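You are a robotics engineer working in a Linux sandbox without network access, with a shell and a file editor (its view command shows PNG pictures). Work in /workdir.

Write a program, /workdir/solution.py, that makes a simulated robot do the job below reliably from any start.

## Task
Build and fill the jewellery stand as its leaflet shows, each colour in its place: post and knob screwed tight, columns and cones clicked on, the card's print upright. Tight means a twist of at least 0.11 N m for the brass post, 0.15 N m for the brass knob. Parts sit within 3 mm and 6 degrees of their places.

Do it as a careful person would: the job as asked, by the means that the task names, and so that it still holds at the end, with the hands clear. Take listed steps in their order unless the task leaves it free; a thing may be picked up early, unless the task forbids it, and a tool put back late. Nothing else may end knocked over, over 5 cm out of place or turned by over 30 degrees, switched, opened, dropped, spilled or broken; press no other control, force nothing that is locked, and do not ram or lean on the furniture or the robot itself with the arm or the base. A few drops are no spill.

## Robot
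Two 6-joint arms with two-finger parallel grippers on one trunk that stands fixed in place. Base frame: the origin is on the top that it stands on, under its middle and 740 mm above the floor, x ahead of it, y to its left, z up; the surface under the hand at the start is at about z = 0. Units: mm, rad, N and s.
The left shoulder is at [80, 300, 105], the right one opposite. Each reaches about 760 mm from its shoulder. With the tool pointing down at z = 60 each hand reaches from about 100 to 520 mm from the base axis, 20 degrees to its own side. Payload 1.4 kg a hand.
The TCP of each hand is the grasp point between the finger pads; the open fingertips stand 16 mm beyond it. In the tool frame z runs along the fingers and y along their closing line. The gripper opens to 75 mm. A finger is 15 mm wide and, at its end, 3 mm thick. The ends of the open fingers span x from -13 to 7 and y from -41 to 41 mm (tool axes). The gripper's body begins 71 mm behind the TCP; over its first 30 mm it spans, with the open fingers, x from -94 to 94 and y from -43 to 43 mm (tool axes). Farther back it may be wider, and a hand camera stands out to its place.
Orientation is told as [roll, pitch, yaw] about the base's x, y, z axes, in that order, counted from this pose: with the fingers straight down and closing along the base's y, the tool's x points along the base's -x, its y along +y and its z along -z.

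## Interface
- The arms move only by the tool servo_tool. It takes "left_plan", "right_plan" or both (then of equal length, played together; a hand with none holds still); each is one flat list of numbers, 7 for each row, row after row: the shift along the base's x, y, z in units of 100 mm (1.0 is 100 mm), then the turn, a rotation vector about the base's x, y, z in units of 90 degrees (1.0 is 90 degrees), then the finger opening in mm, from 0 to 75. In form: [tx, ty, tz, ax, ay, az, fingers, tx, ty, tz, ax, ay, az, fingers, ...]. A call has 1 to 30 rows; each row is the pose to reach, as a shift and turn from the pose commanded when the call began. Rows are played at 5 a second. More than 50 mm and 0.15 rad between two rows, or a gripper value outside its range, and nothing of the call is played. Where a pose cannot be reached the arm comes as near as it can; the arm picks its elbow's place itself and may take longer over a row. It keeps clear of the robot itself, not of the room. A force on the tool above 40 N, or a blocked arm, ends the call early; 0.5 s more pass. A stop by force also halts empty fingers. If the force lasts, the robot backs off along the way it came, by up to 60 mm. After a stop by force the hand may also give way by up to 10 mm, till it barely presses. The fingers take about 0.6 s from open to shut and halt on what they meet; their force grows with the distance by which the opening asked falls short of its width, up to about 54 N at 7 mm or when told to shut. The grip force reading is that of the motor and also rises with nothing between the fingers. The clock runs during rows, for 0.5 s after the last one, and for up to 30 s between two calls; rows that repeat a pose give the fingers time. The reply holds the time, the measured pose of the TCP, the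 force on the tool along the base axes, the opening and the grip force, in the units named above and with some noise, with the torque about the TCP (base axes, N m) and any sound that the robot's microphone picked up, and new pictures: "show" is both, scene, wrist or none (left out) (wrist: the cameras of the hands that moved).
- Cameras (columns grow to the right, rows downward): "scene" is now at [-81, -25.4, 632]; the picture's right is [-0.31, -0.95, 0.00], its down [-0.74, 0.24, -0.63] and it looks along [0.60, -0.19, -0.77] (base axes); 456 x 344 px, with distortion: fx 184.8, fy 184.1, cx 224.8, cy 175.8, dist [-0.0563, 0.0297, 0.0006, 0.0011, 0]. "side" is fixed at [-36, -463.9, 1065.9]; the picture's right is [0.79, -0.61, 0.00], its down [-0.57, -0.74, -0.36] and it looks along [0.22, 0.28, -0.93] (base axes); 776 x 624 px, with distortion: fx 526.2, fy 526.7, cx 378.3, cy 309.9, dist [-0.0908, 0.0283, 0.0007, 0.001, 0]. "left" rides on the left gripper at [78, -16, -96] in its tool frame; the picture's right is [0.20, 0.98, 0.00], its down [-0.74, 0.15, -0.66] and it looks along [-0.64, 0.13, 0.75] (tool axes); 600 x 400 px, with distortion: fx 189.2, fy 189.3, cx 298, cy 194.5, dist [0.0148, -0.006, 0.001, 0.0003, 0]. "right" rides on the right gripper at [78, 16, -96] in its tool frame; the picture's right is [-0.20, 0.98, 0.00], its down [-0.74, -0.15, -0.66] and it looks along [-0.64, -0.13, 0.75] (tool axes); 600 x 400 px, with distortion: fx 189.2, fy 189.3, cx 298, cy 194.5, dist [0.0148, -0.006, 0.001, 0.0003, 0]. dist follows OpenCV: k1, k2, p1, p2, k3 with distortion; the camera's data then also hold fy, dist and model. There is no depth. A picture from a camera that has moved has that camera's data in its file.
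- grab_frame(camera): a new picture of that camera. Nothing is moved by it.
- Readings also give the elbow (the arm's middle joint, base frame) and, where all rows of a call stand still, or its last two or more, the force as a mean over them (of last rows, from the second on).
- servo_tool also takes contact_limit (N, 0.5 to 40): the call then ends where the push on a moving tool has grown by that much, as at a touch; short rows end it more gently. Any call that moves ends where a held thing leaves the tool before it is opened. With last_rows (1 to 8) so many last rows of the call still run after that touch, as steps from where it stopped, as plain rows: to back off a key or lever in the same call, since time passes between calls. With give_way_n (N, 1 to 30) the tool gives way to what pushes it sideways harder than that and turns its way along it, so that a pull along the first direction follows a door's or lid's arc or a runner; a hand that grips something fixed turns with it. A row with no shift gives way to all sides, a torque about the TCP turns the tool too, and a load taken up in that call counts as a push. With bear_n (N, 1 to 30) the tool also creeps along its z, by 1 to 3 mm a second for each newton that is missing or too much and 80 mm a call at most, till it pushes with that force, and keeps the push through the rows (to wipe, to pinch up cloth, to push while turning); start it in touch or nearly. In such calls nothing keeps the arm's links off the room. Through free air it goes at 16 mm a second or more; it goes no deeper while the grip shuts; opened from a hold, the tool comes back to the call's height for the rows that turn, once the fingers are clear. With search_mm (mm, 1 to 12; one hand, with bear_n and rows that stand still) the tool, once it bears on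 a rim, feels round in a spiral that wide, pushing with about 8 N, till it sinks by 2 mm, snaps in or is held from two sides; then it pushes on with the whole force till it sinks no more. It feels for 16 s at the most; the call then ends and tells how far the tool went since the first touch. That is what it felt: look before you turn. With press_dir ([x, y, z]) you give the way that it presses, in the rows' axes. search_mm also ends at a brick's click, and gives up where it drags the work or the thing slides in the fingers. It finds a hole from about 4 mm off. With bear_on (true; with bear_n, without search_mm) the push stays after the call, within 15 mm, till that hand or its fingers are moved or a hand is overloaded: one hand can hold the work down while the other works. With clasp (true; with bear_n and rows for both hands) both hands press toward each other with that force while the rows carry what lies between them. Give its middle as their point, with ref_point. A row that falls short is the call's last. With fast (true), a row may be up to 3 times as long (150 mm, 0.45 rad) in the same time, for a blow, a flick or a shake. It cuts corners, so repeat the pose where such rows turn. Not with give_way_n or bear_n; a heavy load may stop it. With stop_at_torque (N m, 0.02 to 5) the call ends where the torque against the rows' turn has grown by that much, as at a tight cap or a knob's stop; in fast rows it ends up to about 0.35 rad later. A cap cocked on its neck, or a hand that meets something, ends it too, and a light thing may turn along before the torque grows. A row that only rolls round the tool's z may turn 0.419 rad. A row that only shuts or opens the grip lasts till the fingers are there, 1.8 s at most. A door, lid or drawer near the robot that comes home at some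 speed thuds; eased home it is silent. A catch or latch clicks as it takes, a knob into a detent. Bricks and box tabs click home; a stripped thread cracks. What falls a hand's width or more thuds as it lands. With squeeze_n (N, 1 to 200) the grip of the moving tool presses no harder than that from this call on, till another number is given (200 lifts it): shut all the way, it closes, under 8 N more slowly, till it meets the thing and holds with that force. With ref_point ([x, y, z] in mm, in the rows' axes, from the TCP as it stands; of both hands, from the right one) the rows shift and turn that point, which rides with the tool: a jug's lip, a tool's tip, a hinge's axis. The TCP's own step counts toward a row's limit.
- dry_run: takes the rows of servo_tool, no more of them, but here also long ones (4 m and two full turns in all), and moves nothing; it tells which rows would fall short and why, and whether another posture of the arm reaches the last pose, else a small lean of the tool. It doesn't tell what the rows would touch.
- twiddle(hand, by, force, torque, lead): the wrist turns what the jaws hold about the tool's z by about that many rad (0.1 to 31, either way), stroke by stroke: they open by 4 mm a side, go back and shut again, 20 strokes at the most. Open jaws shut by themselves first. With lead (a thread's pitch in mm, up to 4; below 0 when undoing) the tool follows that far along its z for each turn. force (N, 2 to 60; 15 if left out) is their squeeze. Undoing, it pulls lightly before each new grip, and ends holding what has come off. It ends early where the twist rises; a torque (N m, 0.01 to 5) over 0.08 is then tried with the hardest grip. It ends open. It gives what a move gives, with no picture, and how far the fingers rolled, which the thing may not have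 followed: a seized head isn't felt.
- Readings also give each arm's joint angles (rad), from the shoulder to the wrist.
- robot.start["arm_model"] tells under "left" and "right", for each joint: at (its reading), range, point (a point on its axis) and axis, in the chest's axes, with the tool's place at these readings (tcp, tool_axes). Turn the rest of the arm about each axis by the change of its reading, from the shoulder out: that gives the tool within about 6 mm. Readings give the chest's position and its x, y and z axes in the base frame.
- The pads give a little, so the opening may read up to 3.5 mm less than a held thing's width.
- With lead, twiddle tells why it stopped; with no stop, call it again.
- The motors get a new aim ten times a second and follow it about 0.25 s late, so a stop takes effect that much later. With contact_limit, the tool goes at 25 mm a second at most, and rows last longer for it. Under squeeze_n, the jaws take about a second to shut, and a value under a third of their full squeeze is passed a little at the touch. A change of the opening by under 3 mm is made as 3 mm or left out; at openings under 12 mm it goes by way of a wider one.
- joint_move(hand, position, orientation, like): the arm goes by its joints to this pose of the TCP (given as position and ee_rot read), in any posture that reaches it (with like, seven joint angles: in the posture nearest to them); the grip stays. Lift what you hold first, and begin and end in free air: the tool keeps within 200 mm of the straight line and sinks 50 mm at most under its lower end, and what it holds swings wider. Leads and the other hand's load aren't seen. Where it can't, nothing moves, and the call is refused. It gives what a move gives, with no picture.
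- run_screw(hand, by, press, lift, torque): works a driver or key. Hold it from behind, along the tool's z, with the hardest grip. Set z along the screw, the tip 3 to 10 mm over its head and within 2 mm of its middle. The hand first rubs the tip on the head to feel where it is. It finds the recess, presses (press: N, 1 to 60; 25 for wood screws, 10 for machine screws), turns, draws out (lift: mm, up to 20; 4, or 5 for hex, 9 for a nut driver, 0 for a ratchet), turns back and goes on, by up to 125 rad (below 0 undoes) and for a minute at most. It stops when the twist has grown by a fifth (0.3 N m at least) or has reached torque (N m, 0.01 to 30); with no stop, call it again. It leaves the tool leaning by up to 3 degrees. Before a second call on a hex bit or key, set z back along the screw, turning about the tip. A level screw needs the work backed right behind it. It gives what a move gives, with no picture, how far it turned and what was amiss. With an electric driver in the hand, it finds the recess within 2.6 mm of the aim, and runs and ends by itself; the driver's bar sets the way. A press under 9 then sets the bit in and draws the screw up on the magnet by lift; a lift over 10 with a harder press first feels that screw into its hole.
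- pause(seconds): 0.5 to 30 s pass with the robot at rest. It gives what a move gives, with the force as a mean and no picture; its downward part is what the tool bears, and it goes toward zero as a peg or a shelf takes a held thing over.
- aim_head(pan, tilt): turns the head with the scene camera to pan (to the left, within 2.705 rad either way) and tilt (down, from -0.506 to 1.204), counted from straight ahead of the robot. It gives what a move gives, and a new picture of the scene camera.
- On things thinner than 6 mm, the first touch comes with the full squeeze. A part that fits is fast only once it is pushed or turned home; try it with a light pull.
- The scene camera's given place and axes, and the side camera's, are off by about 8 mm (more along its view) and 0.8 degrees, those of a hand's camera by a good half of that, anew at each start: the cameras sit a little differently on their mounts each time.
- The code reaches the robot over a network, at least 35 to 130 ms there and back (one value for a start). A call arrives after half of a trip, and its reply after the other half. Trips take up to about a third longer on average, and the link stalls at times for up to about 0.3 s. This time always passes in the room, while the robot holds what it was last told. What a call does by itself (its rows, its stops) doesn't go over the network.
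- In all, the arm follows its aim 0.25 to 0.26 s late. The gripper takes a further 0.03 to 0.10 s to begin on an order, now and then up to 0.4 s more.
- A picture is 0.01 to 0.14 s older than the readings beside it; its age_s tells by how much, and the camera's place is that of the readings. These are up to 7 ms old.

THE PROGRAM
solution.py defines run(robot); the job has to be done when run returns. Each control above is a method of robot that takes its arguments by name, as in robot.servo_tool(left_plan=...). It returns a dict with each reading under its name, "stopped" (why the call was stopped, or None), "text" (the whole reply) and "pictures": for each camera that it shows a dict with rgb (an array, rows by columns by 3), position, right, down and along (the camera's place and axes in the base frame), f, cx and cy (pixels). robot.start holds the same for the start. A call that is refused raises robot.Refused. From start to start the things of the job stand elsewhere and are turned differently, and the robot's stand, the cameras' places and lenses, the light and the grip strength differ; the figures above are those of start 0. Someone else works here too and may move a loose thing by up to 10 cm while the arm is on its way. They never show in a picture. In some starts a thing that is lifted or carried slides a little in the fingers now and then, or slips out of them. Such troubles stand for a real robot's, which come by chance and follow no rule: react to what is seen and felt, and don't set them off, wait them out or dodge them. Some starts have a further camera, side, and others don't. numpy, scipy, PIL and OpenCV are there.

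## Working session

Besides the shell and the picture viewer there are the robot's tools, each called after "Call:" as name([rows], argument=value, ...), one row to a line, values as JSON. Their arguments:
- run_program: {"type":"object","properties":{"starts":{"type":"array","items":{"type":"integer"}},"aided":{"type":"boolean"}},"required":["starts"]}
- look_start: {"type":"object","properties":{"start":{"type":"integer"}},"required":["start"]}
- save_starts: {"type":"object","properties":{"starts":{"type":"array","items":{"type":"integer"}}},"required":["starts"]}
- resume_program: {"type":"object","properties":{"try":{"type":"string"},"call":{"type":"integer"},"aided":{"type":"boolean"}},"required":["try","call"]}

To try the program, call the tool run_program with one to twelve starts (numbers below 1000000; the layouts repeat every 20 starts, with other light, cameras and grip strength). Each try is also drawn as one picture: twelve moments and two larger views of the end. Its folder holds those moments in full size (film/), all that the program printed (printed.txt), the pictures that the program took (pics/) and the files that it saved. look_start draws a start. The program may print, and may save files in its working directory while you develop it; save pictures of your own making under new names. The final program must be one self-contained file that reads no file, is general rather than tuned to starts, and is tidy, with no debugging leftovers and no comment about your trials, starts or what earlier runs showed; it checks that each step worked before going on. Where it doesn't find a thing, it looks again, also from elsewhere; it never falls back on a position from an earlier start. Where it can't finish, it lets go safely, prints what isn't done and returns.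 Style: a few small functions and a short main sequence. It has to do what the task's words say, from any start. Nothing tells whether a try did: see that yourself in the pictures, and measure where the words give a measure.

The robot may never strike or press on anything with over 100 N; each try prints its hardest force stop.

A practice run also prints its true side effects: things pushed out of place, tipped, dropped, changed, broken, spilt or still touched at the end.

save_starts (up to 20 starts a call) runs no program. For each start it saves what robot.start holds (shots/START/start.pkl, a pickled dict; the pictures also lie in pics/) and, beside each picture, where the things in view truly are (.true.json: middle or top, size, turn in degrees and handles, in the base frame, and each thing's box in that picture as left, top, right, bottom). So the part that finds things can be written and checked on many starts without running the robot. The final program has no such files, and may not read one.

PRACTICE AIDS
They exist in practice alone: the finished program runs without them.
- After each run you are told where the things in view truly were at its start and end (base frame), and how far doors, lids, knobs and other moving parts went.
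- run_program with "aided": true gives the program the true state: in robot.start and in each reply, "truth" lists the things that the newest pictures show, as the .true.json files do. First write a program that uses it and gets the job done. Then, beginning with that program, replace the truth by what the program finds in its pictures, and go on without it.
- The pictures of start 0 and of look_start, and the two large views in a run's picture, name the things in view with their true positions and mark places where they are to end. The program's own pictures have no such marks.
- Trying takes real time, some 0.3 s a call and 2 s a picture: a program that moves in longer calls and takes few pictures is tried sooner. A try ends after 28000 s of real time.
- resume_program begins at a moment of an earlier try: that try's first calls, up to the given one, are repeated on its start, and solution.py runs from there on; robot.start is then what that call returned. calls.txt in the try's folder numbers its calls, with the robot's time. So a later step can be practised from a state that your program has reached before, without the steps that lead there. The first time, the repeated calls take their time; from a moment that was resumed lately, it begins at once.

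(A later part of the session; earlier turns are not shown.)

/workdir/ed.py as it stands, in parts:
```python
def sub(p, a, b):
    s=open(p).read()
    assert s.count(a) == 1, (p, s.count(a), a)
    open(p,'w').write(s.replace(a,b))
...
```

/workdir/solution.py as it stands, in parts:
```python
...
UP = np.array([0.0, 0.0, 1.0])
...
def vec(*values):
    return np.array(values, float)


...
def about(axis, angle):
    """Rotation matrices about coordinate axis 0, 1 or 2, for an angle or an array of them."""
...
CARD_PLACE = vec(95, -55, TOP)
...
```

```bash
cd /workdir && cat src/h_steps.py && cat x13.py
```

```text
# ---------------------------------------------------------------- the leaflet's steps

THREAD, CLICK = "thread", "click"
PUSHES = (15, 21, 27, 33)    # N, tried in turn till a part clicks
# Where to try, forward and to the left, till a part goes onto its peg.
NUDGES = [(0, 0), (0, 0), (-1.5, 0), (1.5, 0), (0, 1.5), (0, -1.5), (0, 0), (-3, 0), (3, 0),
          (-1.5, 2), (1.5, -2), (1.5, 2), (-1.5, -2), (-4.5, 0), (4.5, 0)]
# How much nearer to the camera than their outlines show the parts are when held.
NEARER = {"post": 1.2, "dish": 0.5, "knob": 2.5, "cone": -0.5, "card": 1, "blue bangle": 0.4, "white bangle": -0.7,
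          "green bangle": 1, "gold ring": -1.2, "pink ring": -1.2, "teal ring": -1.2}


class Step:
    """A part and its place on the base.

    peg is the height of what it goes over there, and rest how high it stays till its fastening is made.
    """

    def __init__(self, name, place, peg, rest=0.0, fastening=None):
        self.piece = next(part.piece(name) for part in kit() if part.piece(name)).at((place, EYE))
        self.peg, self.rise, self.rest, self.fastening = peg, peg + 12, rest, fastening
        self.play = 4.4 if self.piece.shape is RING else 2.3    # mm that it may seem off; a ring is centred by its cone
        self.off, self.lead = np.zeros(3), np.zeros(3)    # how far off it was last seen, and how far aside it is aimed


def leaflet_steps():
    steps = [Step("post", POST_PLACE, 11.4, 3.9, THREAD), Step("dish", POST_PLACE + UP * 90.3, 16),
             Step("knob", POST_PLACE + UP * 92.6, 11.3, 6, THREAD)]
    steps += [Step("column", place, 21, 3, CLICK) for place in COLUMN_PLACES]
    for height, colours in ((0, ("red", "blue")), (16, ("yellow", "white")), (32, ("green", "purple"))):
        steps += [Step(colour + " bangle", place + UP * height, 81.5 - height) for colour, place in zip(colours, COLUMN_PLACES)]
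    steps += [Step("cone", place, 10, 2.5, CLICK) for place in CONE_PLACES]
    steps += [Step(colour + " ring", place + UP * 10.5, 33.5) for colour, place in zip(("gold", "pink", "teal"), CONE_PLACES)]
    return steps + [Step("card", CARD_PLACE, 11)]


def fetch(cell, step):
    """Gets the part into the right hand, by way of the table if its first grip does not suit its place.

    Returns the tool poses that put it there.
    """
    for _ in range(8):
        if not cell.arm.held:
            pick(cell, step)
            continue
        stances = cell.arm is cell.right and ways_to_stand(cell, compose(cell.gauge.base, step.piece.pose), step.rise)
        if stances and not (step.fastening and abs(heading(stances[0][1])[1] - BEST_LEAN) > 0.45):
            return stances
        set_aside(cell)
    raise Trouble(f"no grip on the {step.piece.name} suits its place")


def shifted(stance, forward_left):
    return stance[0] + about(2, heading(stance[1])[0]) @ vec(*forward_left, 0), stance[1]


def aim(cell, step, stance):
    """Corrects the tool pose that has the held part on its place, from the newest picture of both."""
    arm = cell.right
    view = arm.view()
    base = cell.sight_base(view, [arm.held.carried(arm.pose)])
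    if not base:
        raise Trouble("the base is not where it was")
    sight_held(cell, view)
    stance = tool_for(arm.held, compose((base[0] + step.lead, base[1]), step.piece.pose), heading(stance[1])[0])
    return shifted(stance, (NEARER.get(arm.held.name, 0), 0))


def stance_below(arm, stance):
    """The pose, shifted sideways to where the held part is."""
    return stance[0] + level(arm.miss(stance, arm.held.pose[0])), stance[1]


def engage(cell, step, stance):
    """Lowers the held part by sight, and here and there round that aim, till it goes onto its peg. Returns that pose."""
    arm = cell.right
    tried = stance = aim(cell, step, stance)
    for nudge in NUDGES:
        arm.slide(lifted(tried, step.peg + 5), pace=8, show="wrist")
        stance = aim(cell, step, stance)
        tried = shifted(stance, nudge)
        arm.settle(lifted(tried, step.peg + 4), arm.held.pose[0])
        height = lower(arm, tried, step.peg, step.rest)
        say("  peck", nudge, "at", arm.miss(stance, arm.held.pose[0]) @ about(2, heading(stance[1])[0]), "depth %.1f" % (step.peg - height), brief(arm.reply)) #D
        if height < step.rest + min(0.5 * (step.peg - step.rest), 4):
            off = arm.miss(aim(cell, step, stance), arm.held.pose[0])
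            say("  engaged", off @ about(2, heading(stance[1])[0])) #D
            if np.linalg.norm(level(off)) < 5:
                return stance_below(arm, stance)
    raise Trouble(f"the {step.piece.name} does not go on")


def lay(cell, step, stance):
    """Lowers the held hoop over its cone or column. A bangle is centred by the mean of the looks from above and below."""
    arm = cell.right
    arm.slide(lifted(aim(cell, step, stance), step.peg + 4), pace=8, show="wrist")
    stance = aim(cell, step, stance)
    arm.settle(lifted(stance, step.peg + 3), arm.held.pose[0], 1.5)
    height = lower(arm, stance, step.peg, 0)
    say("  laid", arm.miss(stance, arm.held.pose[0]), brief(arm.reply)) #D
    if height > 8:
        raise Trouble(f"the {step.piece.name} does not go down")
    if step.piece.shape is BANGLE:
        arm.slide(lifted(stance, height + 3), pace=8, show="wrist")
        change = difference(aim(cell, step, stance), stance)
        say("  second", change[:3] @ about(2, heading(stance[1])[0]), "felt %.1f" % height, "yaw %.2f" % (heading(stance[1])[0] - yaw_of(cell.gauge.base[1]))) #D
        stance = lifted(nudged(stance, change * [1, 1, 0, 1, 1, 1] / 2), height + 2)
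        arm.settle(stance, arm.held.pose[0], 1.5)
        arm.trim(stance, arm.held.pose[0])
        say("  centred", arm.miss(stance, arm.held.pose[0]), brief(arm.reply)) #D


def slot_in(cell, step, stance):
    """Dips the held card's far corner into the slot, draws it against the slot's end, and there levels and lowers it."""
    arm, dip = cell.right, about(1, 0.12)
    stance = aim(cell, step, stance)
    for sideways in (0, 0, 1.5, -1.5, 0, 3, -3):
        arm.slide(lifted(stance, step.peg + 8), pace=8, show="wrist")
        stance, foot = aim(cell, step, stance), arm.held.pose[0]
        dipped = shifted(compose(stance, (foot - dip @ foot, dip)), (-5, sideways))
        arm.settle(lifted(dipped, step.peg + 7), foot)
        height = arm.sink(dipped, (15, 12, 9, 6), foot)
        say("  dipped", arm.miss(stance, foot) @ about(2, heading(stance[1])[0]), brief(arm.reply)) #D
        if height < 10:
            arm.slide(lifted(shifted(dipped, (11, -sideways)), 6), pace=3, touch=True)
            say("  drawn", arm.miss(stance, foot) @ about(2, heading(stance[1])[0]), brief(arm.reply)) #D
            arm.slide(lifted(shifted(stance, (6, 0)), 2), pace=3, touch=True)
            say("  levelled", arm.miss(stance, foot) @ about(2, heading(stance[1])[0]), brief(arm.reply)) #D
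            height = lower(arm, shifted(stance_below(arm, stance), (-1, 0)), 5, 0)
            say("  slotted", arm.miss(stance, foot) @ about(2, heading(stance[1])[0]), brief(arm.reply)) #D
        if height < 1.8:
            arm.relax()
            return arm.grip(6)    # the loose fingers steady it
    raise Trouble("the card does not go into its slot")


def click_on(arm, stance, clicks):
    """Presses the held part down, harder and harder, till the arm has heard more clicks or it withstands a light pull."""
    foot = arm.held.pose[0]
    for force in PUSHES:
        if arm.clicks == clicks:
            arm.exert(arm.joints_for(stance), point=foot, force=force)
            say("  press", force, arm.miss(stance, foot), brief(arm.reply)) #D
    if arm.clicks == clicks:
        arm.exert(arm.joints_for(stance), point=foot, force=-10)
        say("  pull", arm.miss(stance, foot), brief(arm.reply)) #D
        if arm.miss(stance, foot)[2] > 3:
            raise Trouble(f"the {arm.held.name} does not click on")


def put(cell, step):
    """Fetches the part and leaves it on its place, or on its thread."""
    stances = fetch(cell, step)
    say("put", step.piece.name, "t%.0f" % cell.right.reply["time"]) #D
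    stance = cell.reach(stances, step.rise, PUSHES[-2] * (step.fastening == CLICK), show="wrist")
    clicks = cell.right.clicks
    if step.fastening == CLICK:
        click_on(cell.right, engage(cell, step, stance), clicks)
    else:
        {BANGLE: lay, RING: lay, CARD: slot_in}.get(step.piece.shape, engage)(cell, step, stance)
    let_go(cell)


def sight_placed(cell, step, view):
    """The fit of a part about its place in a view, or None if it is not to be seen there."""
    base = cell.sight_base(view, [step.piece.carried(cell.gauge.base)])
    if not base:
        return None
    sideways, upward = (2, 0.4) if step.piece.shape in (BANGLE, RING) else (0.5, 3)
    doubt = spread(sideways, sideways, upward, 0.01, 0.01, 0.02)
    fit = locate(view, [step.piece.at(ORIGIN)], compose(base, step.piece.pose), doubt, [t.carried(base) for t in cell.built])
    say("  placed", step.piece.name, fit.matched, fit.open, np.kron(np.eye(2), base[1]).T @ fit.change * SC) #D
    keep("placed", view, pieces=[step.piece.at(ORIGIN)], pose=compose(base, step.piece.pose), doubt=doubt, others=[t.carried(base) for t in cell.built]) #D
    return fit if fit.share > 0.4 and fit.matched[0] > 12 else None


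def read_print(view, pose):
    """How much the lines slant on a card that stands about at this pose, and how high its red title appears."""
    slant, z, x = np.meshgrid(np.arange(-0.2, 0.21, 0.01), np.arange(14, 48, 0.5), np.arange(-24, 25), indexing="ij")
    face = apply(pose, np.stack([x, 0 * x - 1.5, z + slant * x], -1))
    lines = np.log(sample(view.rgb, view.project(face)) + 10).mean(2)
    best = np.diff(lines[..., 1]).std(1).argmax()
    redness = lines[best] @ vec(1, -1.4, 0.4)
    return slant[best, 0, 0], z[0, np.convolve(redness - redness.min(), np.ones(13), "same").argmax(), 0]


def card_in_slot(cell, step, view):
    """Whether a view from the front shows the card between the slot's rails, with its print level and upright."""
    base = cell.sight_base(view, [step.piece.carried(cell.gauge.base)])
    if not base or (apply(inverse(base), view.pose[0]) - CARD_PLACE)[1] > -50:
        return False
    near, far = ([CARD_PLACE + (x, y, z) for x in range(-15, 16, 3)] for y, z in ((-6.8, 7), (5, 11)))
    near, far = (sample(view.likeness("brass"), view.project(apply(base, rail))).mean() for rail in (near, far))
    slant, title = read_print(view, compose(base, step.piece.pose))
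    say("  rails", near, far, "slant %.2f" % slant, "title", title) #D
    if near - far < 0.4:
        return False
    cell.part_at(step.piece).pin(compose(base, (CARD_PLACE + UP * 30 * abs(slant), about(1, -slant))))
    return abs(slant) < 0.06 and abs(title - CARD_TITLE) < 2.6


def in_place(cell, step, raised=0.0):
    """Whether the part stands on its place, or no more than raised above it. It looks from elsewhere before it says no."""
    spot, fits = apply(cell.gauge.base, step.piece.pose[0]), []
    for turn in (None, 0.5, -0.5):
        view = cell.right.view() if turn is None else cell.look(cell.right, spot, turn, 0.3, spot[2] + 170)
        if step.piece.shape is CARD:
            if card_in_slot(cell, step, view):
                return True
        elif fit := sight_placed(cell, step, view):
            fits.append(fit)
            step.off = level(np.average([each.change[:3] for each in fits], 0, [each.matched[0] for each in fits]))
            if np.linalg.norm(step.off) + 0.6 / len(fits) < step.play and -3.5 < fit.change[2] < raised + 2.7:
                return True
    return False


def widest_stroke(cell, thing):
    """The lean and the yaws, in clockwise order, of the widest turn that the hand can make round a thing."""
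    arm, foot, strokes = cell.right, thing.pose[0], []
    yaws = np.arctan2(*(foot - arm.foot)[1::-1]) + np.arange(1.65, -1.66, -0.1)
    for lean in (0, 0.1, 0.2, 0.3):
        costs = costs_on(cell, arm, thing, [GRIPS[thing.shape].tool(foot, yaw, lean) for yaw in yaws], 0)
        barred = np.r_[-1, np.flatnonzero(costs >= 100), len(yaws)]
        widest = np.argmax(np.diff(barred))
        strokes.append((lean, yaws[barred[widest] + 1:barred[widest + 1]]))
    return max(strokes, key=lambda stroke: len(stroke[1]))


def withstands_twist(arm):
    """Twists the gripped part on in small turns. Tells whether it took well over the twist asked for plus the wrist's friction."""
    arm.relax()
    arm.grip(0, squeeze_n=200)
    (position, R), twists = arm.pose, []
    while len(twists) < 16 and all(0.16 < twist < 0.42 for twist in twists):
        before = arm.q[5] #D
        q = arm.joints_for((position, about(2, heading(arm.pose[1])[0] - heading(R)[0]) @ R))
        twists.append(arm.exert(np.r_[q[:5], arm.q[5] - arm.bias[5]], torque=0.7)[arm.side + "_moment"][2])
        say("  twist", "%.0f" % ((arm.q[5] - before) * 1e3), brief(arm.reply)) #D
    return twists[-1] >= 0.42 or min(twists) > 0.16 and np.mean(twists[-8:]) > 0.27


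def tighten(cell, step):
    """Screws down the part that stands on its thread, stroke by stroke, till it is tight."""
    arm, grip = cell.right, GRIPS[step.piece.shape]
    thing = step.piece.carried(lifted(cell.gauge.base, step.rest))
    lean, yaws = widest_stroke(cell, thing)
    say("tighten", step.piece.name, lean, len(yaws), "t%.0f" % arm.reply["time"]) #D
    if len(yaws) < 8:
        raise Trouble(f"there is no room to turn the {thing.name}")

    def stroke(foot):
        return arm.joints_for(stacked([grip.tool(foot, yaw, lean) for yaw in yaws]))

    foot, rise, arm.opening = thing.pose[0], rise_over(thing) + 6, grip.opening
    poses, costs = grips_on(cell, arm, thing, rise)
    arm.slide(cell.reach(ranked(poses, costs.ravel()), rise), pace=10)
    for _ in range(900 // len(yaws)):
        arm.follow(stroke(foot)[np.argmin(np.abs(stroke(foot) - arm.q).sum(1))::-1], show="wrist")
        fit = sight_placed(cell, step, arm.view())
        foot = fit.pose[0] if fit else foot
        arm.settle(grip.tool(foot, yaws[0], lean), within=1.2)
        arm.grip(0, squeeze_n=28)
        if abs(arm.width - grip.width) > 4.5:
            arm.grip(grip.opening)
            raise Trouble(f"the fingers have not got the {thing.name}")
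        stopped = arm.follow(stroke(foot - UP * 1.5)[1:], touch=True, stop_at_torque=0.15)["stopped"]
        say("  stroke", arm.miss(grip.tool(foot, heading(arm.pose[1])[0], lean)), "%.2f" % (yaws[0] - heading(arm.pose[1])[0]), brief(arm.reply)) #D
        tight = (stopped or not fit or fit.change[2] < 1.2) and withstands_twist(arm)
        arm.relax()
        arm.grip(grip.opening)
        if tight:
            return cell.withdraw(show="wrist")
    raise Trouble(f"the {thing.name} does not get tight")


def assemble(cell, step):
    """Does one step of the leaflet, or what an earlier attempt has left of it."""
    loose = step.rest if step.fastening == THREAD else 0
    if not (cell.part_at(step.piece) and in_place(cell, step, loose)):
        put(cell, step)
        if not in_place(cell, step, loose):
            step.play, step.lead = step.play + 0.1, np.clip(step.lead - step.off / 2, -1.5, 1.5)
            raise Trouble(f"the {step.piece.name} is not on its place")
    if step.fastening == THREAD:
        tighten(cell, step)
        if not in_place(cell, step):
            raise Trouble(f"the {step.piece.name} is not screwed right down")
    cell.loose.remove(cell.part_at(step.piece))
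    cell.built.append(step.piece)


def card_truth(cell):
    T = {t["name"]: t for t in cell.right.reply.get("truth", [])}
    c, b = T.get("price card"), T.get("marble base")
    if not (c and b): return list(T)
    return about(2, -np.radians(b["yaw"])) @ (np.array(c["centre"]) - b["centre"]), c["tilt"], c["foot_top_z"]


def bad_put(cell, step, side):
    stance = cell.reach(fetch(cell, step), step.rise, show="wrist")
    arm = cell.right
    stance = shifted(aim(cell, step, stance), (side, 0))
    arm.settle(lifted(stance, 15), arm.held.pose[0])
    say("bad", lower(arm, stance, 11, 0))
    let_go(cell)


def once(cell, step, k):
    if k in (2, 5):
        bad_put(cell, step, 4.5 if k == 2 else -4.5)
    else:
        put(cell, step)
    ok = in_place(cell, step)
    say("RESULT", k, ok, card_truth(cell))


def run(robot):
    cell, steps = Cell(robot), leaflet_steps()
    persist(cell, Cell.survey, attempts=3)
    for k in range(8):
        persist(cell, once, steps[-1], k, attempts=3)
    persist(cell, finish, attempts=3)
```

```bash
cd /workdir && cat src/g_hand.py src/z_main.py
```

```text
# ---------------------------------------------------------------- taking and letting go

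class Grip:
    """How a kind of part is held.

    The pads meet it at this height, where it is width thick, and the fingertips go depth below that.
    The fingers come to it with this opening. If it has fallen over, they take it at its waist.
    """

    def __init__(self, height, depth, width, opening, waist=0.0):
        self.height, self.depth, self.width, self.opening, self.waist = height, depth, width, opening, waist

    def tool(self, foot, yaw, lean):
        """The tool's pose on a part that stands at foot; higher, if the hand would meet the table."""
        R = hand_axes(yaw, lean)
        pad = UP * (16 - (self.depth - 6 * abs(np.sin(lean))) / np.cos(lean))
        return foot + UP * max(self.height, HEADROOM + R[2] @ pad - underside(R)) - R @ pad, R


GRIPS = {POST: Grip(87.5, 14, 21.3, 50, 50), DISH: Grip(10, 8, 72, 75, 9), KNOB: Grip(24, 13, 25, 45, 24),
         COLUMN: Grip(50, 16, 49.4, 75, 40), BANGLE: Grip(8, 6.5, 70, 75, 8), CONE: Grip(22, 8.5, 13.4, 40, 5),
         RING: Grip(5, 3.8, 23, 42, 5), CARD: Grip(36, 10, 3, 24)}
CONE_NECK = Grip(33, 8.5, 13, 40)    # where the hand cannot get lower, close to its own shoulder
LEANS = np.arange(-9, 9) * 0.1
HEADROOM = 7.0     # mm that the gripper's body stays above the table
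BEST_LEAN = 0.2    # puts the fingertips straight under the wrist, so that pressing does not bend it


def underside(R):
    """How high the lowest point of the gripper's body and the camera is above the TCP, at these tool axes."""
    return min(R[2] @ vec(-94, 0, -61), R[2] @ vec(78, 0, -103) - 25)


def grip_for(thing):
    """The grip on a thing as it stands or lies, and the foot that this grip counts from."""
    grip = GRIPS[thing.shape]
    if not thing.fallen:
        cramped = thing.shape is CONE and np.linalg.norm(thing.pose[0] - FEET["right"]) < 110
        return CONE_NECK if cramped else grip, thing.pose[0]
    waist, (radii, levels) = apply(thing.pose, UP * grip.waist), thing.shape.profile.T
    height, width = waist[2] - thing.bottom, 2 * np.interp(grip.waist, levels, radii)
    return Grip(height, min(height - 1.5, 12), width, grip.opening), waist - UP * height


def yaws_for(thing):
    """The yaws at which the fingers can close on a thing: across a card, or across the axis of a part that lies."""
    if thing.shape is CARD:
        return yaw_of(thing.pose[1]) + vec(0, np.pi)
    if thing.fallen and thing.tilt < np.pi - 0.25:
        return np.arctan2(*thing.pose[1][1::-1, 2]) + vec(0, np.pi)
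    return np.radians(np.arange(0, 360, 15))


def rise_over(thing):
    """How far the hand has to be above its grip on a thing for the fingertips to be level with the top."""
    grip = grip_for(thing)[0]
    return thing.top - thing.bottom - grip.height + grip.depth


def costs_on(cell, arm, thing, poses, rise):
    """The stance costs of tool poses on a thing; the thing and what it rests on are no obstacles."""
    grip, foot = grip_for(thing)
    obstacles = [other for other in cell.things() if other.distance(foot) > 5]
    return stance_costs(arm, poses, rise, grip.opening, obstacles)


def upright_lean(held):
    """The tool's lean at which the held part is upright."""
    return np.arctan2(-held.pose[1][0, 2], -held.pose[1][2, 2])


def resting_lean(held):
    """The lean that rests the held part on the table as near to upright as the hand allows, and the tilt that is left."""
    leans, points = np.r_[upright_lean(held), np.arange(-1, 1.2, 0.04)], held.balls[:, :3]
    free = [lean for lean, R in zip(leans, hand_axes(0, leans)) if underside(R) > (points @ R[2]).min() + 4 and abs(lean) < 1.2]
    return min(((lean, abs(wrap(lean - leans[0]))) for lean in free), key=lambda option: option[1], default=(0.0, np.pi))


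def grips_on(cell, arm, thing, rise):
    """All tool poses that grip a thing, and their costs by lean and yaw. One that has fallen has to be turned up by them."""
    grip, foot = grip_for(thing)
    poses = [grip.tool(foot, yaw, lean) for lean in LEANS for yaw in yaws_for(thing)]
    costs = costs_on(cell, arm, thing, poses, rise)
    if thing.fallen or grip.height < 15:
        costs += [100 * (position[2] + underside(R) < foot[2] + HEADROOM + 0.1) for position, R in poses]
    if thing.fallen:
        costs += [25 * resting_lean(thing.carried(inverse(pose)))[1] for pose in poses]
    return poses, costs.reshape(len(LEANS), -1) + 3 * np.abs(LEANS - BEST_LEAN)[:, None]


def tool_for(held, seat, yaw):
    """The tool pose, heading about along yaw, that stands the held part upright on a seat."""
    R = hand_axes(yaw, upright_lean(held))
    R = rot(np.cross(R @ held.pose[1][:, 2], seat[1][:, 2])) @ R
    if held.shape is CARD:
        R = about(2, wrap(2 * (yaw_of(seat[1]) - yaw_of(R @ held.pose[1]))) / 2) @ R
    return seat[0] - R @ held.pose[0], R


def ways_to_stand(cell, seat, rise):
    """The tool poses that stand the held part on a seat, the best first."""
    thing = cell.arm.held.at(seat)
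    poses = [tool_for(cell.arm.held, seat, yaw) for yaw in yaws_for(thing)]
    return ranked(poses, costs_on(cell, cell.arm, thing, poses, rise))


def sight_held(cell, view):
    """Finds how the part sits in the hand. Returns how far it has slid in the fingers, and how well it was seen."""
    arm = view.arm
    tool = compose(view.pose, inverse(arm.mount))
    axes = np.kron(np.eye(2), tool[1])
    near, far = (axes @ spread(1.5 * k, 0.5, 1.5 * k, 0.012, 0.03 * k, 0.012) @ axes.T for k in (1, 3))
    fit, wide = Fit(view, [arm.gripped], tool, near, cell.things()), locate(view, [arm.gripped], tool, far, cell.things())
    slid = wide.share > max(0.6, fit.share + 0.15) and wide.matched[0] > fit.matched[0] + 8
    keep("held", view, pieces=[arm.gripped], pose=tool, doubt=near, others=cell.things()) #D
    say("  held", fit.matched, fit.open, axes.T @ fit.change * SC, "SLID" * int(slid), wide.matched, axes.T @ wide.change * SC, "w", arm.width) #D
    if slid or fit.matched[0] > 10:
        arm.held = arm.gripped.carried(compose(inverse(tool), (wide if slid else fit).pose))
    if slid:
        arm.gripped = arm.held
    return slid * np.linalg.norm(wide.change[:3]), (wide if slid else fit).share


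def close_in(cell, part, piece, stance):
    """Goes by sight to just above the grip on a piece, and returns that grip."""
    arm, (yaw, lean) = cell.arm, heading(stance[1])
    for doubt in (6, 2, 2, 2):
        before = part.pose[0]
        if not cell.sight(arm.view(), part, doubt, min(doubt, 3)):
            raise Trouble(f"the {piece.name} is not where it was")
        thing, steady = piece.carried(part.pose), doubt == 2 and np.linalg.norm(part.pose[0] - before) < 3.5
        grip, foot = grip_for(thing)
        stance = grip.tool(foot, min(yaws_for(thing), key=lambda other: abs(wrap(other - yaw))), lean)
        arm.slide(over(stance, rise_over(thing) + 4), pace=10, show="none" if steady else "wrist")
        if steady:
            break
    arm.settle(over(stance, rise_over(thing) + 4), within=float(np.clip((grip.opening - grip.width) / 6, 0.6, 1.2)))
    return stance


def go_down(arm, part, piece, stance, on_floor):
    """Lowers the open fingers round a piece. Beside a flat one they feel for the floor, which corrects its place."""
    thing = piece.carried(part.pose)
    grip = grip_for(thing)[0]
    if on_floor and grip.height < 16:
        felt = arm.sink(stance, np.arange(rise_over(thing), -20, -3)) + grip.height - grip.depth
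        say("  floor %.1f" % felt) #D
        if felt > 10:
            raise Trouble(f"the fingers do not get down beside the {piece.name}")
        ray = unit(apply(stance, arm.mount[0]) - thing.middle)
        shift = felt * (UP + level(ray) * ray[2] / (ray[2] ** 2 + 0.06))
        stance, part.pose = ((pose[0] + shift, pose[1]) for pose in (stance, part.pose))
    else:
        arm.slide(stance, pace=6, touch=True)
    if arm.miss(stance)[2] < grip.depth:
        arm.settle(stance, within=2)
    say("  down", arm.miss(stance) @ stance[1], brief(arm.reply, arm.side)) #D
    if arm.miss(stance)[2] > 4:
        raise Trouble(f"the fingers do not get down beside the {piece.name}")


def grasp(cell, part, piece):
    """Shuts the fingers on a piece and lifts it."""
    arm, thing = cell.arm, piece.carried(part.pose)
    grip, (position, R) = grip_for(thing)[0], thing.carried(inverse(arm.pose)).pose
    arm.grip(0, squeeze_n=200)
    say("  shut", brief(arm.reply, arm.side)) #D
    if not max(grip.width - 4.5, 0.8) < arm.width < grip.width + 2:
        arm.grip(grip.opening)
        raise Trouble(f"the fingers have not got the {piece.name}")
    arm.held = arm.gripped = piece.at((position * [1, 0, 1], about(1, np.arctan2(R[0, 2], R[2, 2]))))
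    arm.origin = thing.pose
    cell.take(part, piece)
    cell.withdraw(show="wrist")


def pick(cell, step):
    """Takes up the part for a step, if possible with a grip that also suits its place.

    One that had fallen over, or that hangs by a poor grip, is stood on the table instead.
    """
    part = cell.find(step.piece.name)
    arm, piece = cell.arm, part.piece(step.piece.name)
    thing, on_place = piece.carried(part.pose), part is cell.part_at(step.piece)
    rise = max(rise_over(thing) + 10, step.rise * on_place)
    poses, costs = grips_on(cell, arm, thing, rise)
    if arm is cell.right and not thing.fallen:
        later = grips_on(cell, arm, step.piece.carried(cell.gauge.base), step.rise)[1]
        costs += np.minimum(later.min(1, keepdims=True), 30)
    say("pick", piece.name, arm.side, thing.pose[0], "tilt %.2f" % thing.tilt, "cost %.1f" % costs.min(), "t%.0f" % arm.reply["time"]) #D
    if costs.min() >= 100:
        part.lose()
    arm.opening = GRIPS[piece.shape].opening
    stance = close_in(cell, part, piece, cell.reach(ranked(poses, costs.ravel()), rise, show="wrist"))
    go_down(arm, part, piece, stance, not on_place)
    grasp(cell, part, piece)
    slid, seen = sight_held(cell, arm.view())
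    if thing.fallen or (part.dropped and seen < 0.4):
        set_aside(cell)
        cell.loose[0].dropped = True
    elif slid > 15 and thing.bottom < 5 and not part.pieces:
        put_down(cell, level(thing.pose[0]), heading(stance[1])[0])


def lower(arm, stance, top, bottom):
    """Lowers the held part, in small steps near these two heights above a pose. Returns the height at which it touches."""
    heights = [height for height in np.arange(top - 3, bottom - 10, -3.0) if not bottom + 8 < height < top - 13]
    return arm.sink(stance, heights, arm.held.pose[0], 2.5 if arm.held.shape is POST else 3.5)


def let_go(cell):
    """Opens the hand on a part that stands, and lifts it clear."""
    arm = cell.arm
    arm.relax()
    part = cell.give_back(arm)
    arm.grip(GRIPS[part.pieces[0].shape].opening)
    cell.withdraw(show="wrist")


def resting_pose(held, spot, yaw):
    """The tool pose that rests the held part on a spot of the table."""
    R = hand_axes(yaw, resting_lean(held)[0])
    thing = held.carried((np.zeros(3), R))
    return spot - level(thing.middle) - UP * thing.bottom, R


def put_down(cell, spot, yaw):
    """Lowers the held part onto the table, and lets go of it."""
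    arm, stance = cell.arm, resting_pose(cell.arm.held, spot, yaw)
    arm.sink(stance, np.arange(11, -17, -3), arm.held.middle)
    cell.hover = max(cell.hover, arm.held.carried(arm.pose).top + 20)
    let_go(cell)


def set_aside(cell):
    """Stands the held part on a free spot of the table that is handy for the right arm."""
    arm, things, held = cell.arm, cell.things(), cell.arm.held
    spots = np.array(list(itertools.product(np.arange(80, 460, 15), np.arange(-600, 120, 15), [0.0])))
    gaps = np.min([thing.distance(spots + UP * 5) for thing in things], 0) - held.shape.radius
    strain = sum(np.abs(np.linalg.norm(spots - each.foot, axis=1) - 290) ** 2 for each in {arm, cell.right}) / 100
    costs = strain + 4 * np.maximum(45 - gaps, 0) + np.linalg.norm(spots - arm.pose[0], axis=1) / 10 + 1e4 * (gaps < 12)
    say("aside", held.name, arm.side, spots[np.argmin(costs)], "gap %.0f" % gaps[np.argmin(costs)], "lean %.2f left %.2f" % resting_lean(held)) #D

    def stances(spot):
        poses = [resting_pose(held, spot, yaw) for yaw in np.radians(np.arange(0, 360, 15))]
        return ranked(poses, stance_costs(arm, poses, 25, GRIPS[held.shape].opening, things))[:3]

    stance = cell.reach((pose for spot in ranked(spots, costs / 100) for pose in stances(spot)), 25, show="wrist")
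    sight_held(cell, arm.view())
    put_down(cell, level(apply(stance, held.middle)), heading(stance[1])[0])


# ---------------------------------------------------------------- the job

def back_off(cell):
    """Stops pushing, notices a part that has slipped out, opens a hand that holds no loose part and lifts it."""
    arm = cell.arm
    arm.relax()
    if arm.held and arm.width < 0.8:
        say("DROPPED", arm.held.name, arm.pose[0]) #D
        cell.give_back(arm, dropped=True)
    if not arm.held and arm.opening == 0:
        arm.grip(min(arm.width + 20, 75))
    cell.withdraw()


def recover(cell):
    """After trouble, gets the hand clear, makes sure of the base and sets down what the hand holds."""
    arm = cell.arm
    arm.shunned += [arm.stance] if arm.stance else []
    back_off(cell)
    if arm is cell.right and cell.gauge.base:
        cell.check_base()
    if arm.held and arm.held.shape is not CARD:
        set_aside(cell)


def persist(cell, action, *arguments, attempts=7):
    """Does an action, and again after trouble."""
    for attempt in range(attempts):
        try:
            if attempt:
                recover(cell)
            return action(cell, *arguments)
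        except (Trouble, cell.robot.Refused) as trouble:
            say("TROUBLE", repr(trouble)[:300], "t%.0f" % cell.arm.reply["time"]) #D
            reason = str(trouble)
    raise Trouble(reason)


def finish(cell):
    """Leaves the hands empty and clear of the work."""
    back_off(cell)
    if cell.arm.held:
        set_aside(cell)
    cell.park()


def run(robot):
    cell, steps = Cell(robot), leaflet_steps()
    try:
        persist(cell, Cell.survey, attempts=3)
        while steps:
            persist(cell, assemble, steps[0])
            steps.pop(0)
    except Trouble as trouble:
        print(f"Stopped: {trouble}. Not done: {', '.join(step.piece.name for step in steps)}.")
    with contextlib.suppress(Trouble):
        persist(cell, finish, attempts=3)
    say("END", len(steps), "t%.0f" % cell.arm.reply["time"], "cpu %.0f" % __import__("time").process_time()) #D
```

```bash
cd /workdir && cat src/d_arm.py
```

```text
# ---------------------------------------------------------------- the arms

JOINT_RANGE = np.array([(-2.5, 2.5), (-1.536, 2.06), (0.035, 3.054), (-1.536, 1.536), (-1.536, 1.536), (-2.06, 2.06)])
STIFFNESS = vec(80, 80, 80, 10, 10, 10) * 1000    # of the joints, in N mm a rad
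TOUCH, YIELD = 3.5, 1.0    # N that tell a touch from the joints' friction, and mm by which the readings go on at it
UPPER_ARM, FOREARM, FOREARM_ANGLE = 264.0, np.hypot(60, 245), np.arctan2(60, 245)
WRIST, TCP = 74.0, vec(44, 0, 166.2)
FEET = {"left": vec(60, 300, 0), "right": vec(60, -300, 0)}
# An arm's errors: offset and play of each joint, sag of three joints, shift and turn of the tool.
ARM_ERRORS = np.r_[[0] * 6, -0.0027, 0, 0, -0.001, -0.0015, -0.003, [0] * 9]
ARM_DOUBT = np.r_[[0.025] * 6, 0.001, 0.0015, 0.0015, 0.002, 0.002, 0.004, 0.006, 0.006, 0.015, [1.5] * 3, [0.005] * 3]


def forward(q):
    """Pose of the TCP from the arm's foot, for one set of joint angles or an array of them."""
    q1, q2, q3, q4, q5, q6 = np.moveaxis(q, -1, 0)
    links = [(UPPER_ARM, q2), (FOREARM, q2 + q3 - FOREARM_ANGLE), (WRIST, q2 + q3 + q4)]
    out, up = 20 + sum(n * np.sin(a) for n, a in links), 105 + sum(n * np.cos(a) for n, a in links)
    R = about(2, q1) @ about(1, q2 + q3 + q4) @ about(0, q5) @ about(2, q6)
    return np.stack([out * np.cos(q1), out * np.sin(q1), up], -1) + R @ TCP, R


def backward(position, R):
    """Joint angles for a pose from the arm's foot, or for an array of poses; nan where it is too far."""
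    x, y, z = np.moveaxis(position - R @ TCP, -1, 0)
    q1 = np.arctan2(y, x)
    M = about(2, -q1) @ R
    pitch = np.arctan2(M[..., 0, 2], M[..., 2, 2]) % (2 * np.pi)
    out, up = np.hypot(x, y) - 20 - WRIST * np.sin(pitch), z - 105 - WRIST * np.cos(pitch)
    cosine = (out ** 2 + up ** 2 - UPPER_ARM ** 2 - FOREARM ** 2) / (2 * UPPER_ARM * FOREARM)
    bend = np.arccos(np.where(np.abs(cosine) < 1, cosine, np.nan))
    q2 = np.arctan2(out, up) - np.arctan2(FOREARM * np.sin(bend), UPPER_ARM + FOREARM * np.cos(bend))
    q3 = bend + FOREARM_ANGLE
    q5, q6 = -np.arcsin(np.clip(M[..., 1, 2], -1, 1)), np.arctan2(M[..., 1, 0], M[..., 1, 1])
    return np.stack([q1, q2, q3, pitch - q2 - q3, q5, q6], -1)


def leeway(q):
    """How far joint angles are from the nearest limit or a stretched elbow; below 0 where out of reach."""
    room = np.minimum(q - JOINT_RANGE[:, 0], JOINT_RANGE[:, 1] - q).min(-1)
    return np.nan_to_num(np.minimum(room, (q[..., 2] - FOREARM_ANGLE - 0.3) / 3), nan=-1)


def friction(q):
    """How far each joint stays behind its aim."""
    return vec(6.3, 7 + 0.03 * np.hypot(*forward(q)[0][:2]), 13.5, 11.5, 9.3, 10) / 1000


def joint_errors(q, sense, errors):
    """What is to be added to the readings q; sense tells which way each joint last moved."""
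    elbow, forearm, hand = (np.sin(q[..., 1:n].sum(-1)) for n in (2, 3, 4))
    zero = 0 * elbow
    sag = np.stack([zero, errors[12] * (elbow + forearm - 1), errors[13] * (forearm - 1), errors[14] * hand, zero, zero], -1)
    return errors[:6] + errors[6:12] * sense + sag


def spaced(aims, pace, count=None):
    """Aims along the way through these, at most pace mm and a small turn apart; or so many of them."""
    fine = np.vstack([aims[0]] + [np.linspace(a, b, 25)[1:] for a, b in zip(aims, aims[1:])])
    positions, axes = forward(fine)
    turns = np.linalg.norm(np.diff(axes, axis=0), axis=(1, 2)) / np.sqrt(2)
    length = np.cumsum(np.maximum(np.linalg.norm(np.diff(positions, axis=0), axis=1) / pace, turns / 0.125) + 1e-9)
    marks = np.linspace(0, length[-1], 1 + (count or 1 + int(length[-1])))[1:]
    return list(np.array([np.interp(marks, np.r_[0, length], joint) for joint in fine.T]).T)


class Arm:
    """One arm: where it truly is, and moves that allow for its errors and its friction."""

    def __init__(self, robot, side):
        self.robot, self.side, self.foot = robot, side, FEET[side]
        self.errors, self.opening, self.clicks = ARM_ERRORS, 75, 0
        self.held = self.gripped = None    # the thing in the tool frame: as last seen, and as it was taken
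        self.origin = None    # the pose from which that was taken
        self.stance, self.shunned = None, []    # the pose at which it works, and those that have led to trouble
        self.note(robot.start)
        self.aim, self.bias = self.q.copy(), np.zeros(6)
        self.mount = compose(inverse(self.read_pose), View(robot.start["pictures"][side]).pose)

    def note(self, reply):
        roll, pitch, yaw = reply[self.side + "_ee_rot"]
        R = about(2, yaw) @ about(1, pitch) @ about(0, roll) @ about(1, np.pi)
        self.read_pose = (np.array(reply[self.side + "_position"], float), R)
        self.q = backward(self.read_pose[0] - self.foot, R)
        self.width, self.reply = reply[self.side + "_grip_width"], reply
        self.clicks += "snap" in reply["text"]
        return reply

    @property
    def sense(self):
        return np.clip((self.aim - self.bias - self.q) / 0.008, -1, 1)

    def pose_at(self, q, sense=0.0, errors=None):
        """The tool's true pose at these readings."""
        errors = self.errors if errors is None else errors
        position, R = forward(q + joint_errors(q, sense, errors))
        return self.foot + position + R @ errors[15:18], R @ rot(errors[18:])

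    @property
    def pose(self):
        return self.pose_at(self.q, self.sense)

    @property
    def angles(self):
        """The readings without the joints' play."""
        return self.q + self.errors[6:12] * self.sense

    def joints_for(self, pose):
        """The angles at which the tool truly has this pose, or these poses."""
        R = pose[1] @ rot(self.errors[18:]).T
        q = backward(pose[0] - self.foot - R @ self.errors[15:18], R)
        return q - joint_errors(q, 0, self.errors)

    def plan(self, aims):
        steps = [difference(forward(aim), forward(self.aim)) for aim in aims]
        rows = [np.r_[step[:3] / 100, step[3:] / (np.pi / 2), self.opening] for step in steps]
        return {self.side + "_plan": np.concatenate(rows).tolist()}

    def can_go(self, corners, beyond):
        """Whether the robot finds this way, and then these readings, within reach and clear of itself."""
        aims = spaced([self.aim] + corners, 40, 30 - len(beyond)) + list(beyond)
        return not np.isnan(aims).any() and "short" not in self.robot.dry_run(**self.plan(aims))["text"]

    def send(self, aims, pace=40.0, rest=1, **options):
        """Plays these aims of the joints as rows, at pace mm a row at most."""
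        rows = spaced([self.aim] + aims, pace) + [aims[-1]] * rest
        while rows:
            now, rows = rows[:30], rows[30:]
            wanted = {key: value for key, value in options.items() if key != "show" or not rows}
            reply = self.note(self.robot.servo_tool(**self.plan(now), **wanted))
            self.aim = now[-1]
            if reply["stopped"] or "out of reach" in reply["text"]:
                say("  STOP", brief(reply, self.side)) #D
                self.forget_aim()
                if "torque" in str(reply["stopped"]):
                    break
                if reply["stopped"] or len(rows) > rest or np.abs(aims[-1] - self.q).max() > 0.08:
                    raise Trouble(reply["stopped"] or "the arm fell short")
                break
        return reply

    def forget_aim(self):
        """After the robot has changed the aim by itself, puts the aim where the arm is."""
        position, orientation, like = (self.reply[self.side + key] for key in ("_position", "_ee_rot", "_joint angles"))
        self.aim = self.q
        with contextlib.suppress(self.robot.Refused):
            self.note(self.robot.joint_move(hand=self.side, position=position, orientation=orientation, like=like))

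    def follow(self, path, touch=False, **options):
        """Goes through these readings, each joint's aim ahead by its friction; in free air it learns what is left."""
        aims, at, way = [self.aim], self.angles, np.zeros(6)
        start = np.array([self.aim, self.q]) #D
        for q in path:
            moves = np.abs(q - at) > 0.002
            way, at = np.where(moves, np.sign(q - at), way), np.where(moves, q, at)
            aims.append(np.where(moves, q + self.bias + way * (friction(q) - self.errors[6:12]), aims[-1]))
        reply = self.send(aims[1:], **options)
        pickle.dump((self.side, touch, self.aim is aims[-1], start, np.array(path[-2:]), way, at, aims[-1], self.q, self.angles, self.bias, options.get("pace", 40), self.held.name if self.held else ""), open("moves.pkl", "ab")) #D
        if not touch and self.aim is aims[-1]:
            self.bias = np.clip(self.bias + 0.6 * np.abs(way) * (at - self.angles), -0.03, 0.03)
        return reply

    def line(self, pose, step=8.0):
        """Readings along the straight way to a pose."""
        change = difference(pose, self.pose)
        count = 1 + int(max(np.linalg.norm(change[:3]) / step, np.linalg.norm(change[3:]) / 0.08))
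        poses = [nudged(self.pose, change * k / count) for k in range(1, count + 1)]
        path = self.joints_for(stacked(poses))
        if leeway(path).min() < -0.02:
            raise Trouble("a pose is out of reach")
        return path

    def slide(self, pose, **options):
        return self.follow(self.line(pose), **options)

    def miss(self, pose, point=(0, 0, 0)):
        """How far a point of the tool is from where it would be at this pose."""
        return apply(self.pose, point) - apply(pose, point)

    def settle(self, pose, point=(0, 0, 0), within=0.9):
        """Corrects the tool's place till a point of it is where it would be at this pose."""
        for _ in range(5):
            if np.linalg.norm(self.miss(pose, point) * [1, 1, 0.5]) < within:
                break
            self.slide(pose)
        say("  settled", self.miss(pose, point), self.bias * 1000) #D

    def trim(self, pose, point):
        """Takes out what is left of a sideways miss with the wrist, whose steps are finer than the arm's."""
        wrist = np.eye(6)[3:5]
        for _ in range(8):
            miss = self.miss(pose, point)[:2]
            say("    trim", miss) #D
            if np.hypot(*miss) < 0.55:
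                break
            levers = slopes(lambda turn: apply(self.pose_at(self.q + turn @ wrist), point)[:2], 2)
            self.follow([self.angles - np.linalg.solve(levers, miss) @ wrist])

    def sink(self, pose, heights, point=(0, 0, 0), give=4.0):
        """Lowers a point of the tool through these heights above a pose, till it is held up by more than give mm.

        Returns the height at which it touches.
        """
        reached = np.inf
        for height in heights:
            self.slide(lifted(pose, height), pace=5, touch=True)
            before, reached = reached, self.miss(pose, point)[2]
            say("    sink %.1f %.1f" % (height, reached), self.reply[self.side + "_force"]) #D
            if reached > max(before - 1, height + give) and self.reply[self.side + "_force"][2] > TOUCH:
                break
        return reached + YIELD

    def straining(self, q, point=(0, 0, 0), force=0.0, torque=0.0):
        """The aim that, at these readings, presses a point of the tool down (N) and twists it clockwise (N m)."""
        def work(change):
            moved = forward(q + change)
            return -force * apply(moved, point)[2] - 1000 * torque * difference(moved, forward(q))[5]

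        return q + self.bias + slopes(work, 6) / STIFFNESS

    def exert(self, q, **load):
        return self.send([self.straining(q, **load)], pace=6, rest=3)

    def relax(self, **options):
        return self.send([self.q + self.bias], **options)

    def grip(self, opening, **options):
        self.opening = opening
        return self.send([self.aim], rest=3, **options)

    def balls(self, opening=None):
        """Balls (x, y, z, radius) that stand for the hand and what it holds, in the tool frame."""
        balls = [(x, y, -81, 10) for x in np.linspace(-84, -3, 5) for y in (-33, 0, 33)]
        balls += [(x, y, -97, 20) for x in (-74, -44, -13) for y in (-23, 23)]
        balls += [(-44, 0, z, 38) for z in (-125, -165, -205)] + [(30, 0, -108, 16), (78, self.mount[0][1], -103, 25)]
        for z, count in ((14, 2), (5, 3), (-6, 4), (-18, 5), (-31, 5), (-44, 6), (-57, 6)):
            r = np.interp(-z, (-16, 15, 52), (2.5, 6.5, 22)) / 2
            y = (self.opening if opening is None else opening) / 2 + r
            balls += [(x, s * y, z, r) for x in np.linspace(7 - r, 1.1 * z - 25.6 + r, count) for s in (1, -1)]
        return np.array(balls, float)

    def view(self):
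        """The hand camera's picture in the last reply, or a new one."""
        pictures = self.reply["pictures"] or self.robot.grab_frame(camera=self.side)["pictures"]
        view = View(pictures[self.side], compose(self.pose, self.mount))
        view.hide_hand(self.mount, self.width, 4)
        view.arm, view.q, view.sense = self, self.q, self.sense
        return view

    def camera_at(self, view, errors=None):
        return compose(self.pose_at(view.q, view.sense, errors), self.mount)

    def fit_mount(self, views):
        """Finds where the camera sits on the hand from how the open fingers show in these views."""
        jaws, doubt = [Thing("jaws", Jaws(self.width), "dark")], spread(3, 3, 3, 0.005, 0.005, 0.005)
        bare = [View(view.picture, self.mount) for view in views]
        start = np.median([seek(view, jaws, ORIGIN, doubt, (3, 2, 1.5)) for view in bare], 0)
        fits = [Fit(view, jaws, ORIGIN, doubt, reaches=(3, 2, 2), start=start) for view in bare]
        change = np.average([fit.change for fit in fits], 0, [fit.share ** 4 + 1e-9 for fit in fits])
        self.mount = compose(inverse(nudged(ORIGIN, change)), self.mount)
        for view in views:
            view.hide_hand(self.mount, self.width, 4)


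class Gauge:
    """A Kalman filter over the base's place and the errors of both arms, fed with the hand cameras' pictures."""

    def __init__(self, arms):
        self.arms, self.base = arms, None
        self.doubt = spread(0, 0, 0, *ARM_DOUBT, *ARM_DOUBT)

    def guess_base(self, pose):
        self.base, self.doubt[:3], self.doubt[:, :3] = pose, 0, 0
        self.doubt[:3, :3] = spread(15, 15, 0.03)

    def changed(self, change):
        base = nudged(self.base, vec(change[0], change[1], 0, 0, 0, change[2]))
        return base, {arm: arm.errors + part for arm, part in zip(self.arms, np.split(change[3:], 2))}

    def measure(self, view, pieces, others=(), landmark=None):
        """Fits the base in a view, or else pieces that stand about at the pose landmark, and learns from it.

        Returns their pose as this view shows it, or None.
        """
        arm, pose = view.arm, landmark or self.base
        camera = view.pose = arm.camera_at(view)

        def apparent(change):
            base, errors = self.changed(change[6:])
            true = nudged(arm.camera_at(view, errors[arm]), change[:6])
            return difference(compose(compose(camera, inverse(true)), landmark or base), pose)

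        self.doubt[:3, :3] += spread(0.3, 0.3, 0.0015)
        shake, H = np.split(slopes(apparent, 6 + len(self.doubt)), [6], axis=1)
        doubt = H @ self.doubt @ H.T + shake @ spread(0.7, 0.7, 0.7, 0.003, 0.003, 0.003) @ shake.T
        if landmark:
            doubt += spread(3, 3, 3, 0.05, 0.05, 0.05)
        fit = Fit(view, pieces, pose, doubt, others) if np.trace(doubt[:3, :3]) < 5 ** 2 else None
        if not fit or fit.share < 0.6:
            other = Fit(view, pieces, pose, doubt, others, start=seek(view, pieces, pose, doubt))
            fit = fit if fit and other.matched.sum() < 1.1 * fit.matched.sum() else other
        say("  gauge", pieces[0].name, self.convincing(fit, doubt), fit.matched.sum(), fit.open.sum(), fit.change * SC) #D
        if not self.convincing(fit, doubt):
            keep("gauge", view, pieces=pieces, pose=pose, doubt=doubt, others=others) #D
            return None
        gain = self.doubt @ H.T @ np.linalg.inv(doubt)
        self.doubt = self.doubt - gain @ (doubt - fit.doubt) @ gain.T
        self.base, errors = self.changed(gain @ fit.change)
        for each in self.arms:
            each.errors = errors[each]
        view.pose = arm.camera_at(view)
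        return compose(compose(view.pose, inverse(camera)), fit.pose)

    @staticmethod
    def convincing(fit, doubt):
        """Whether enough of the first piece and of the others match; an unlikely change has to match better."""
        if fit.matched[0] < 18 or (len(fit.matched) > 1 and fit.matched[1:].sum() < 25):
            return False
        surprise = fit.change @ np.linalg.solve(doubt, fit.change)
        return surprise < 60 and fit.share > (0.3 if surprise < 20 and np.trace(doubt[:3, :3]) < 5 ** 2 else 0.45)
```

```bash
cd /workdir && python3 - <<'E'
from ed import *
sub("src/h_steps.py", "        if height < 1.8:\n", "        if height < 6.5:\n")
sub("src/h_steps.py", "(CARD_PLACE + UP * 30 * abs(slant), about(1, -slant))", "(CARD_PLACE + vec(35 * slant, 0, 30 * abs(slant)), about(1, -slant))")
E
cat src/z_main.py x13.py > x7.py && ./build.sh x7.py && python3 -m py_compile solution.py && grep -n "height < 6.5" solution.py
```

```text
1715:        if height < 6.5:
```

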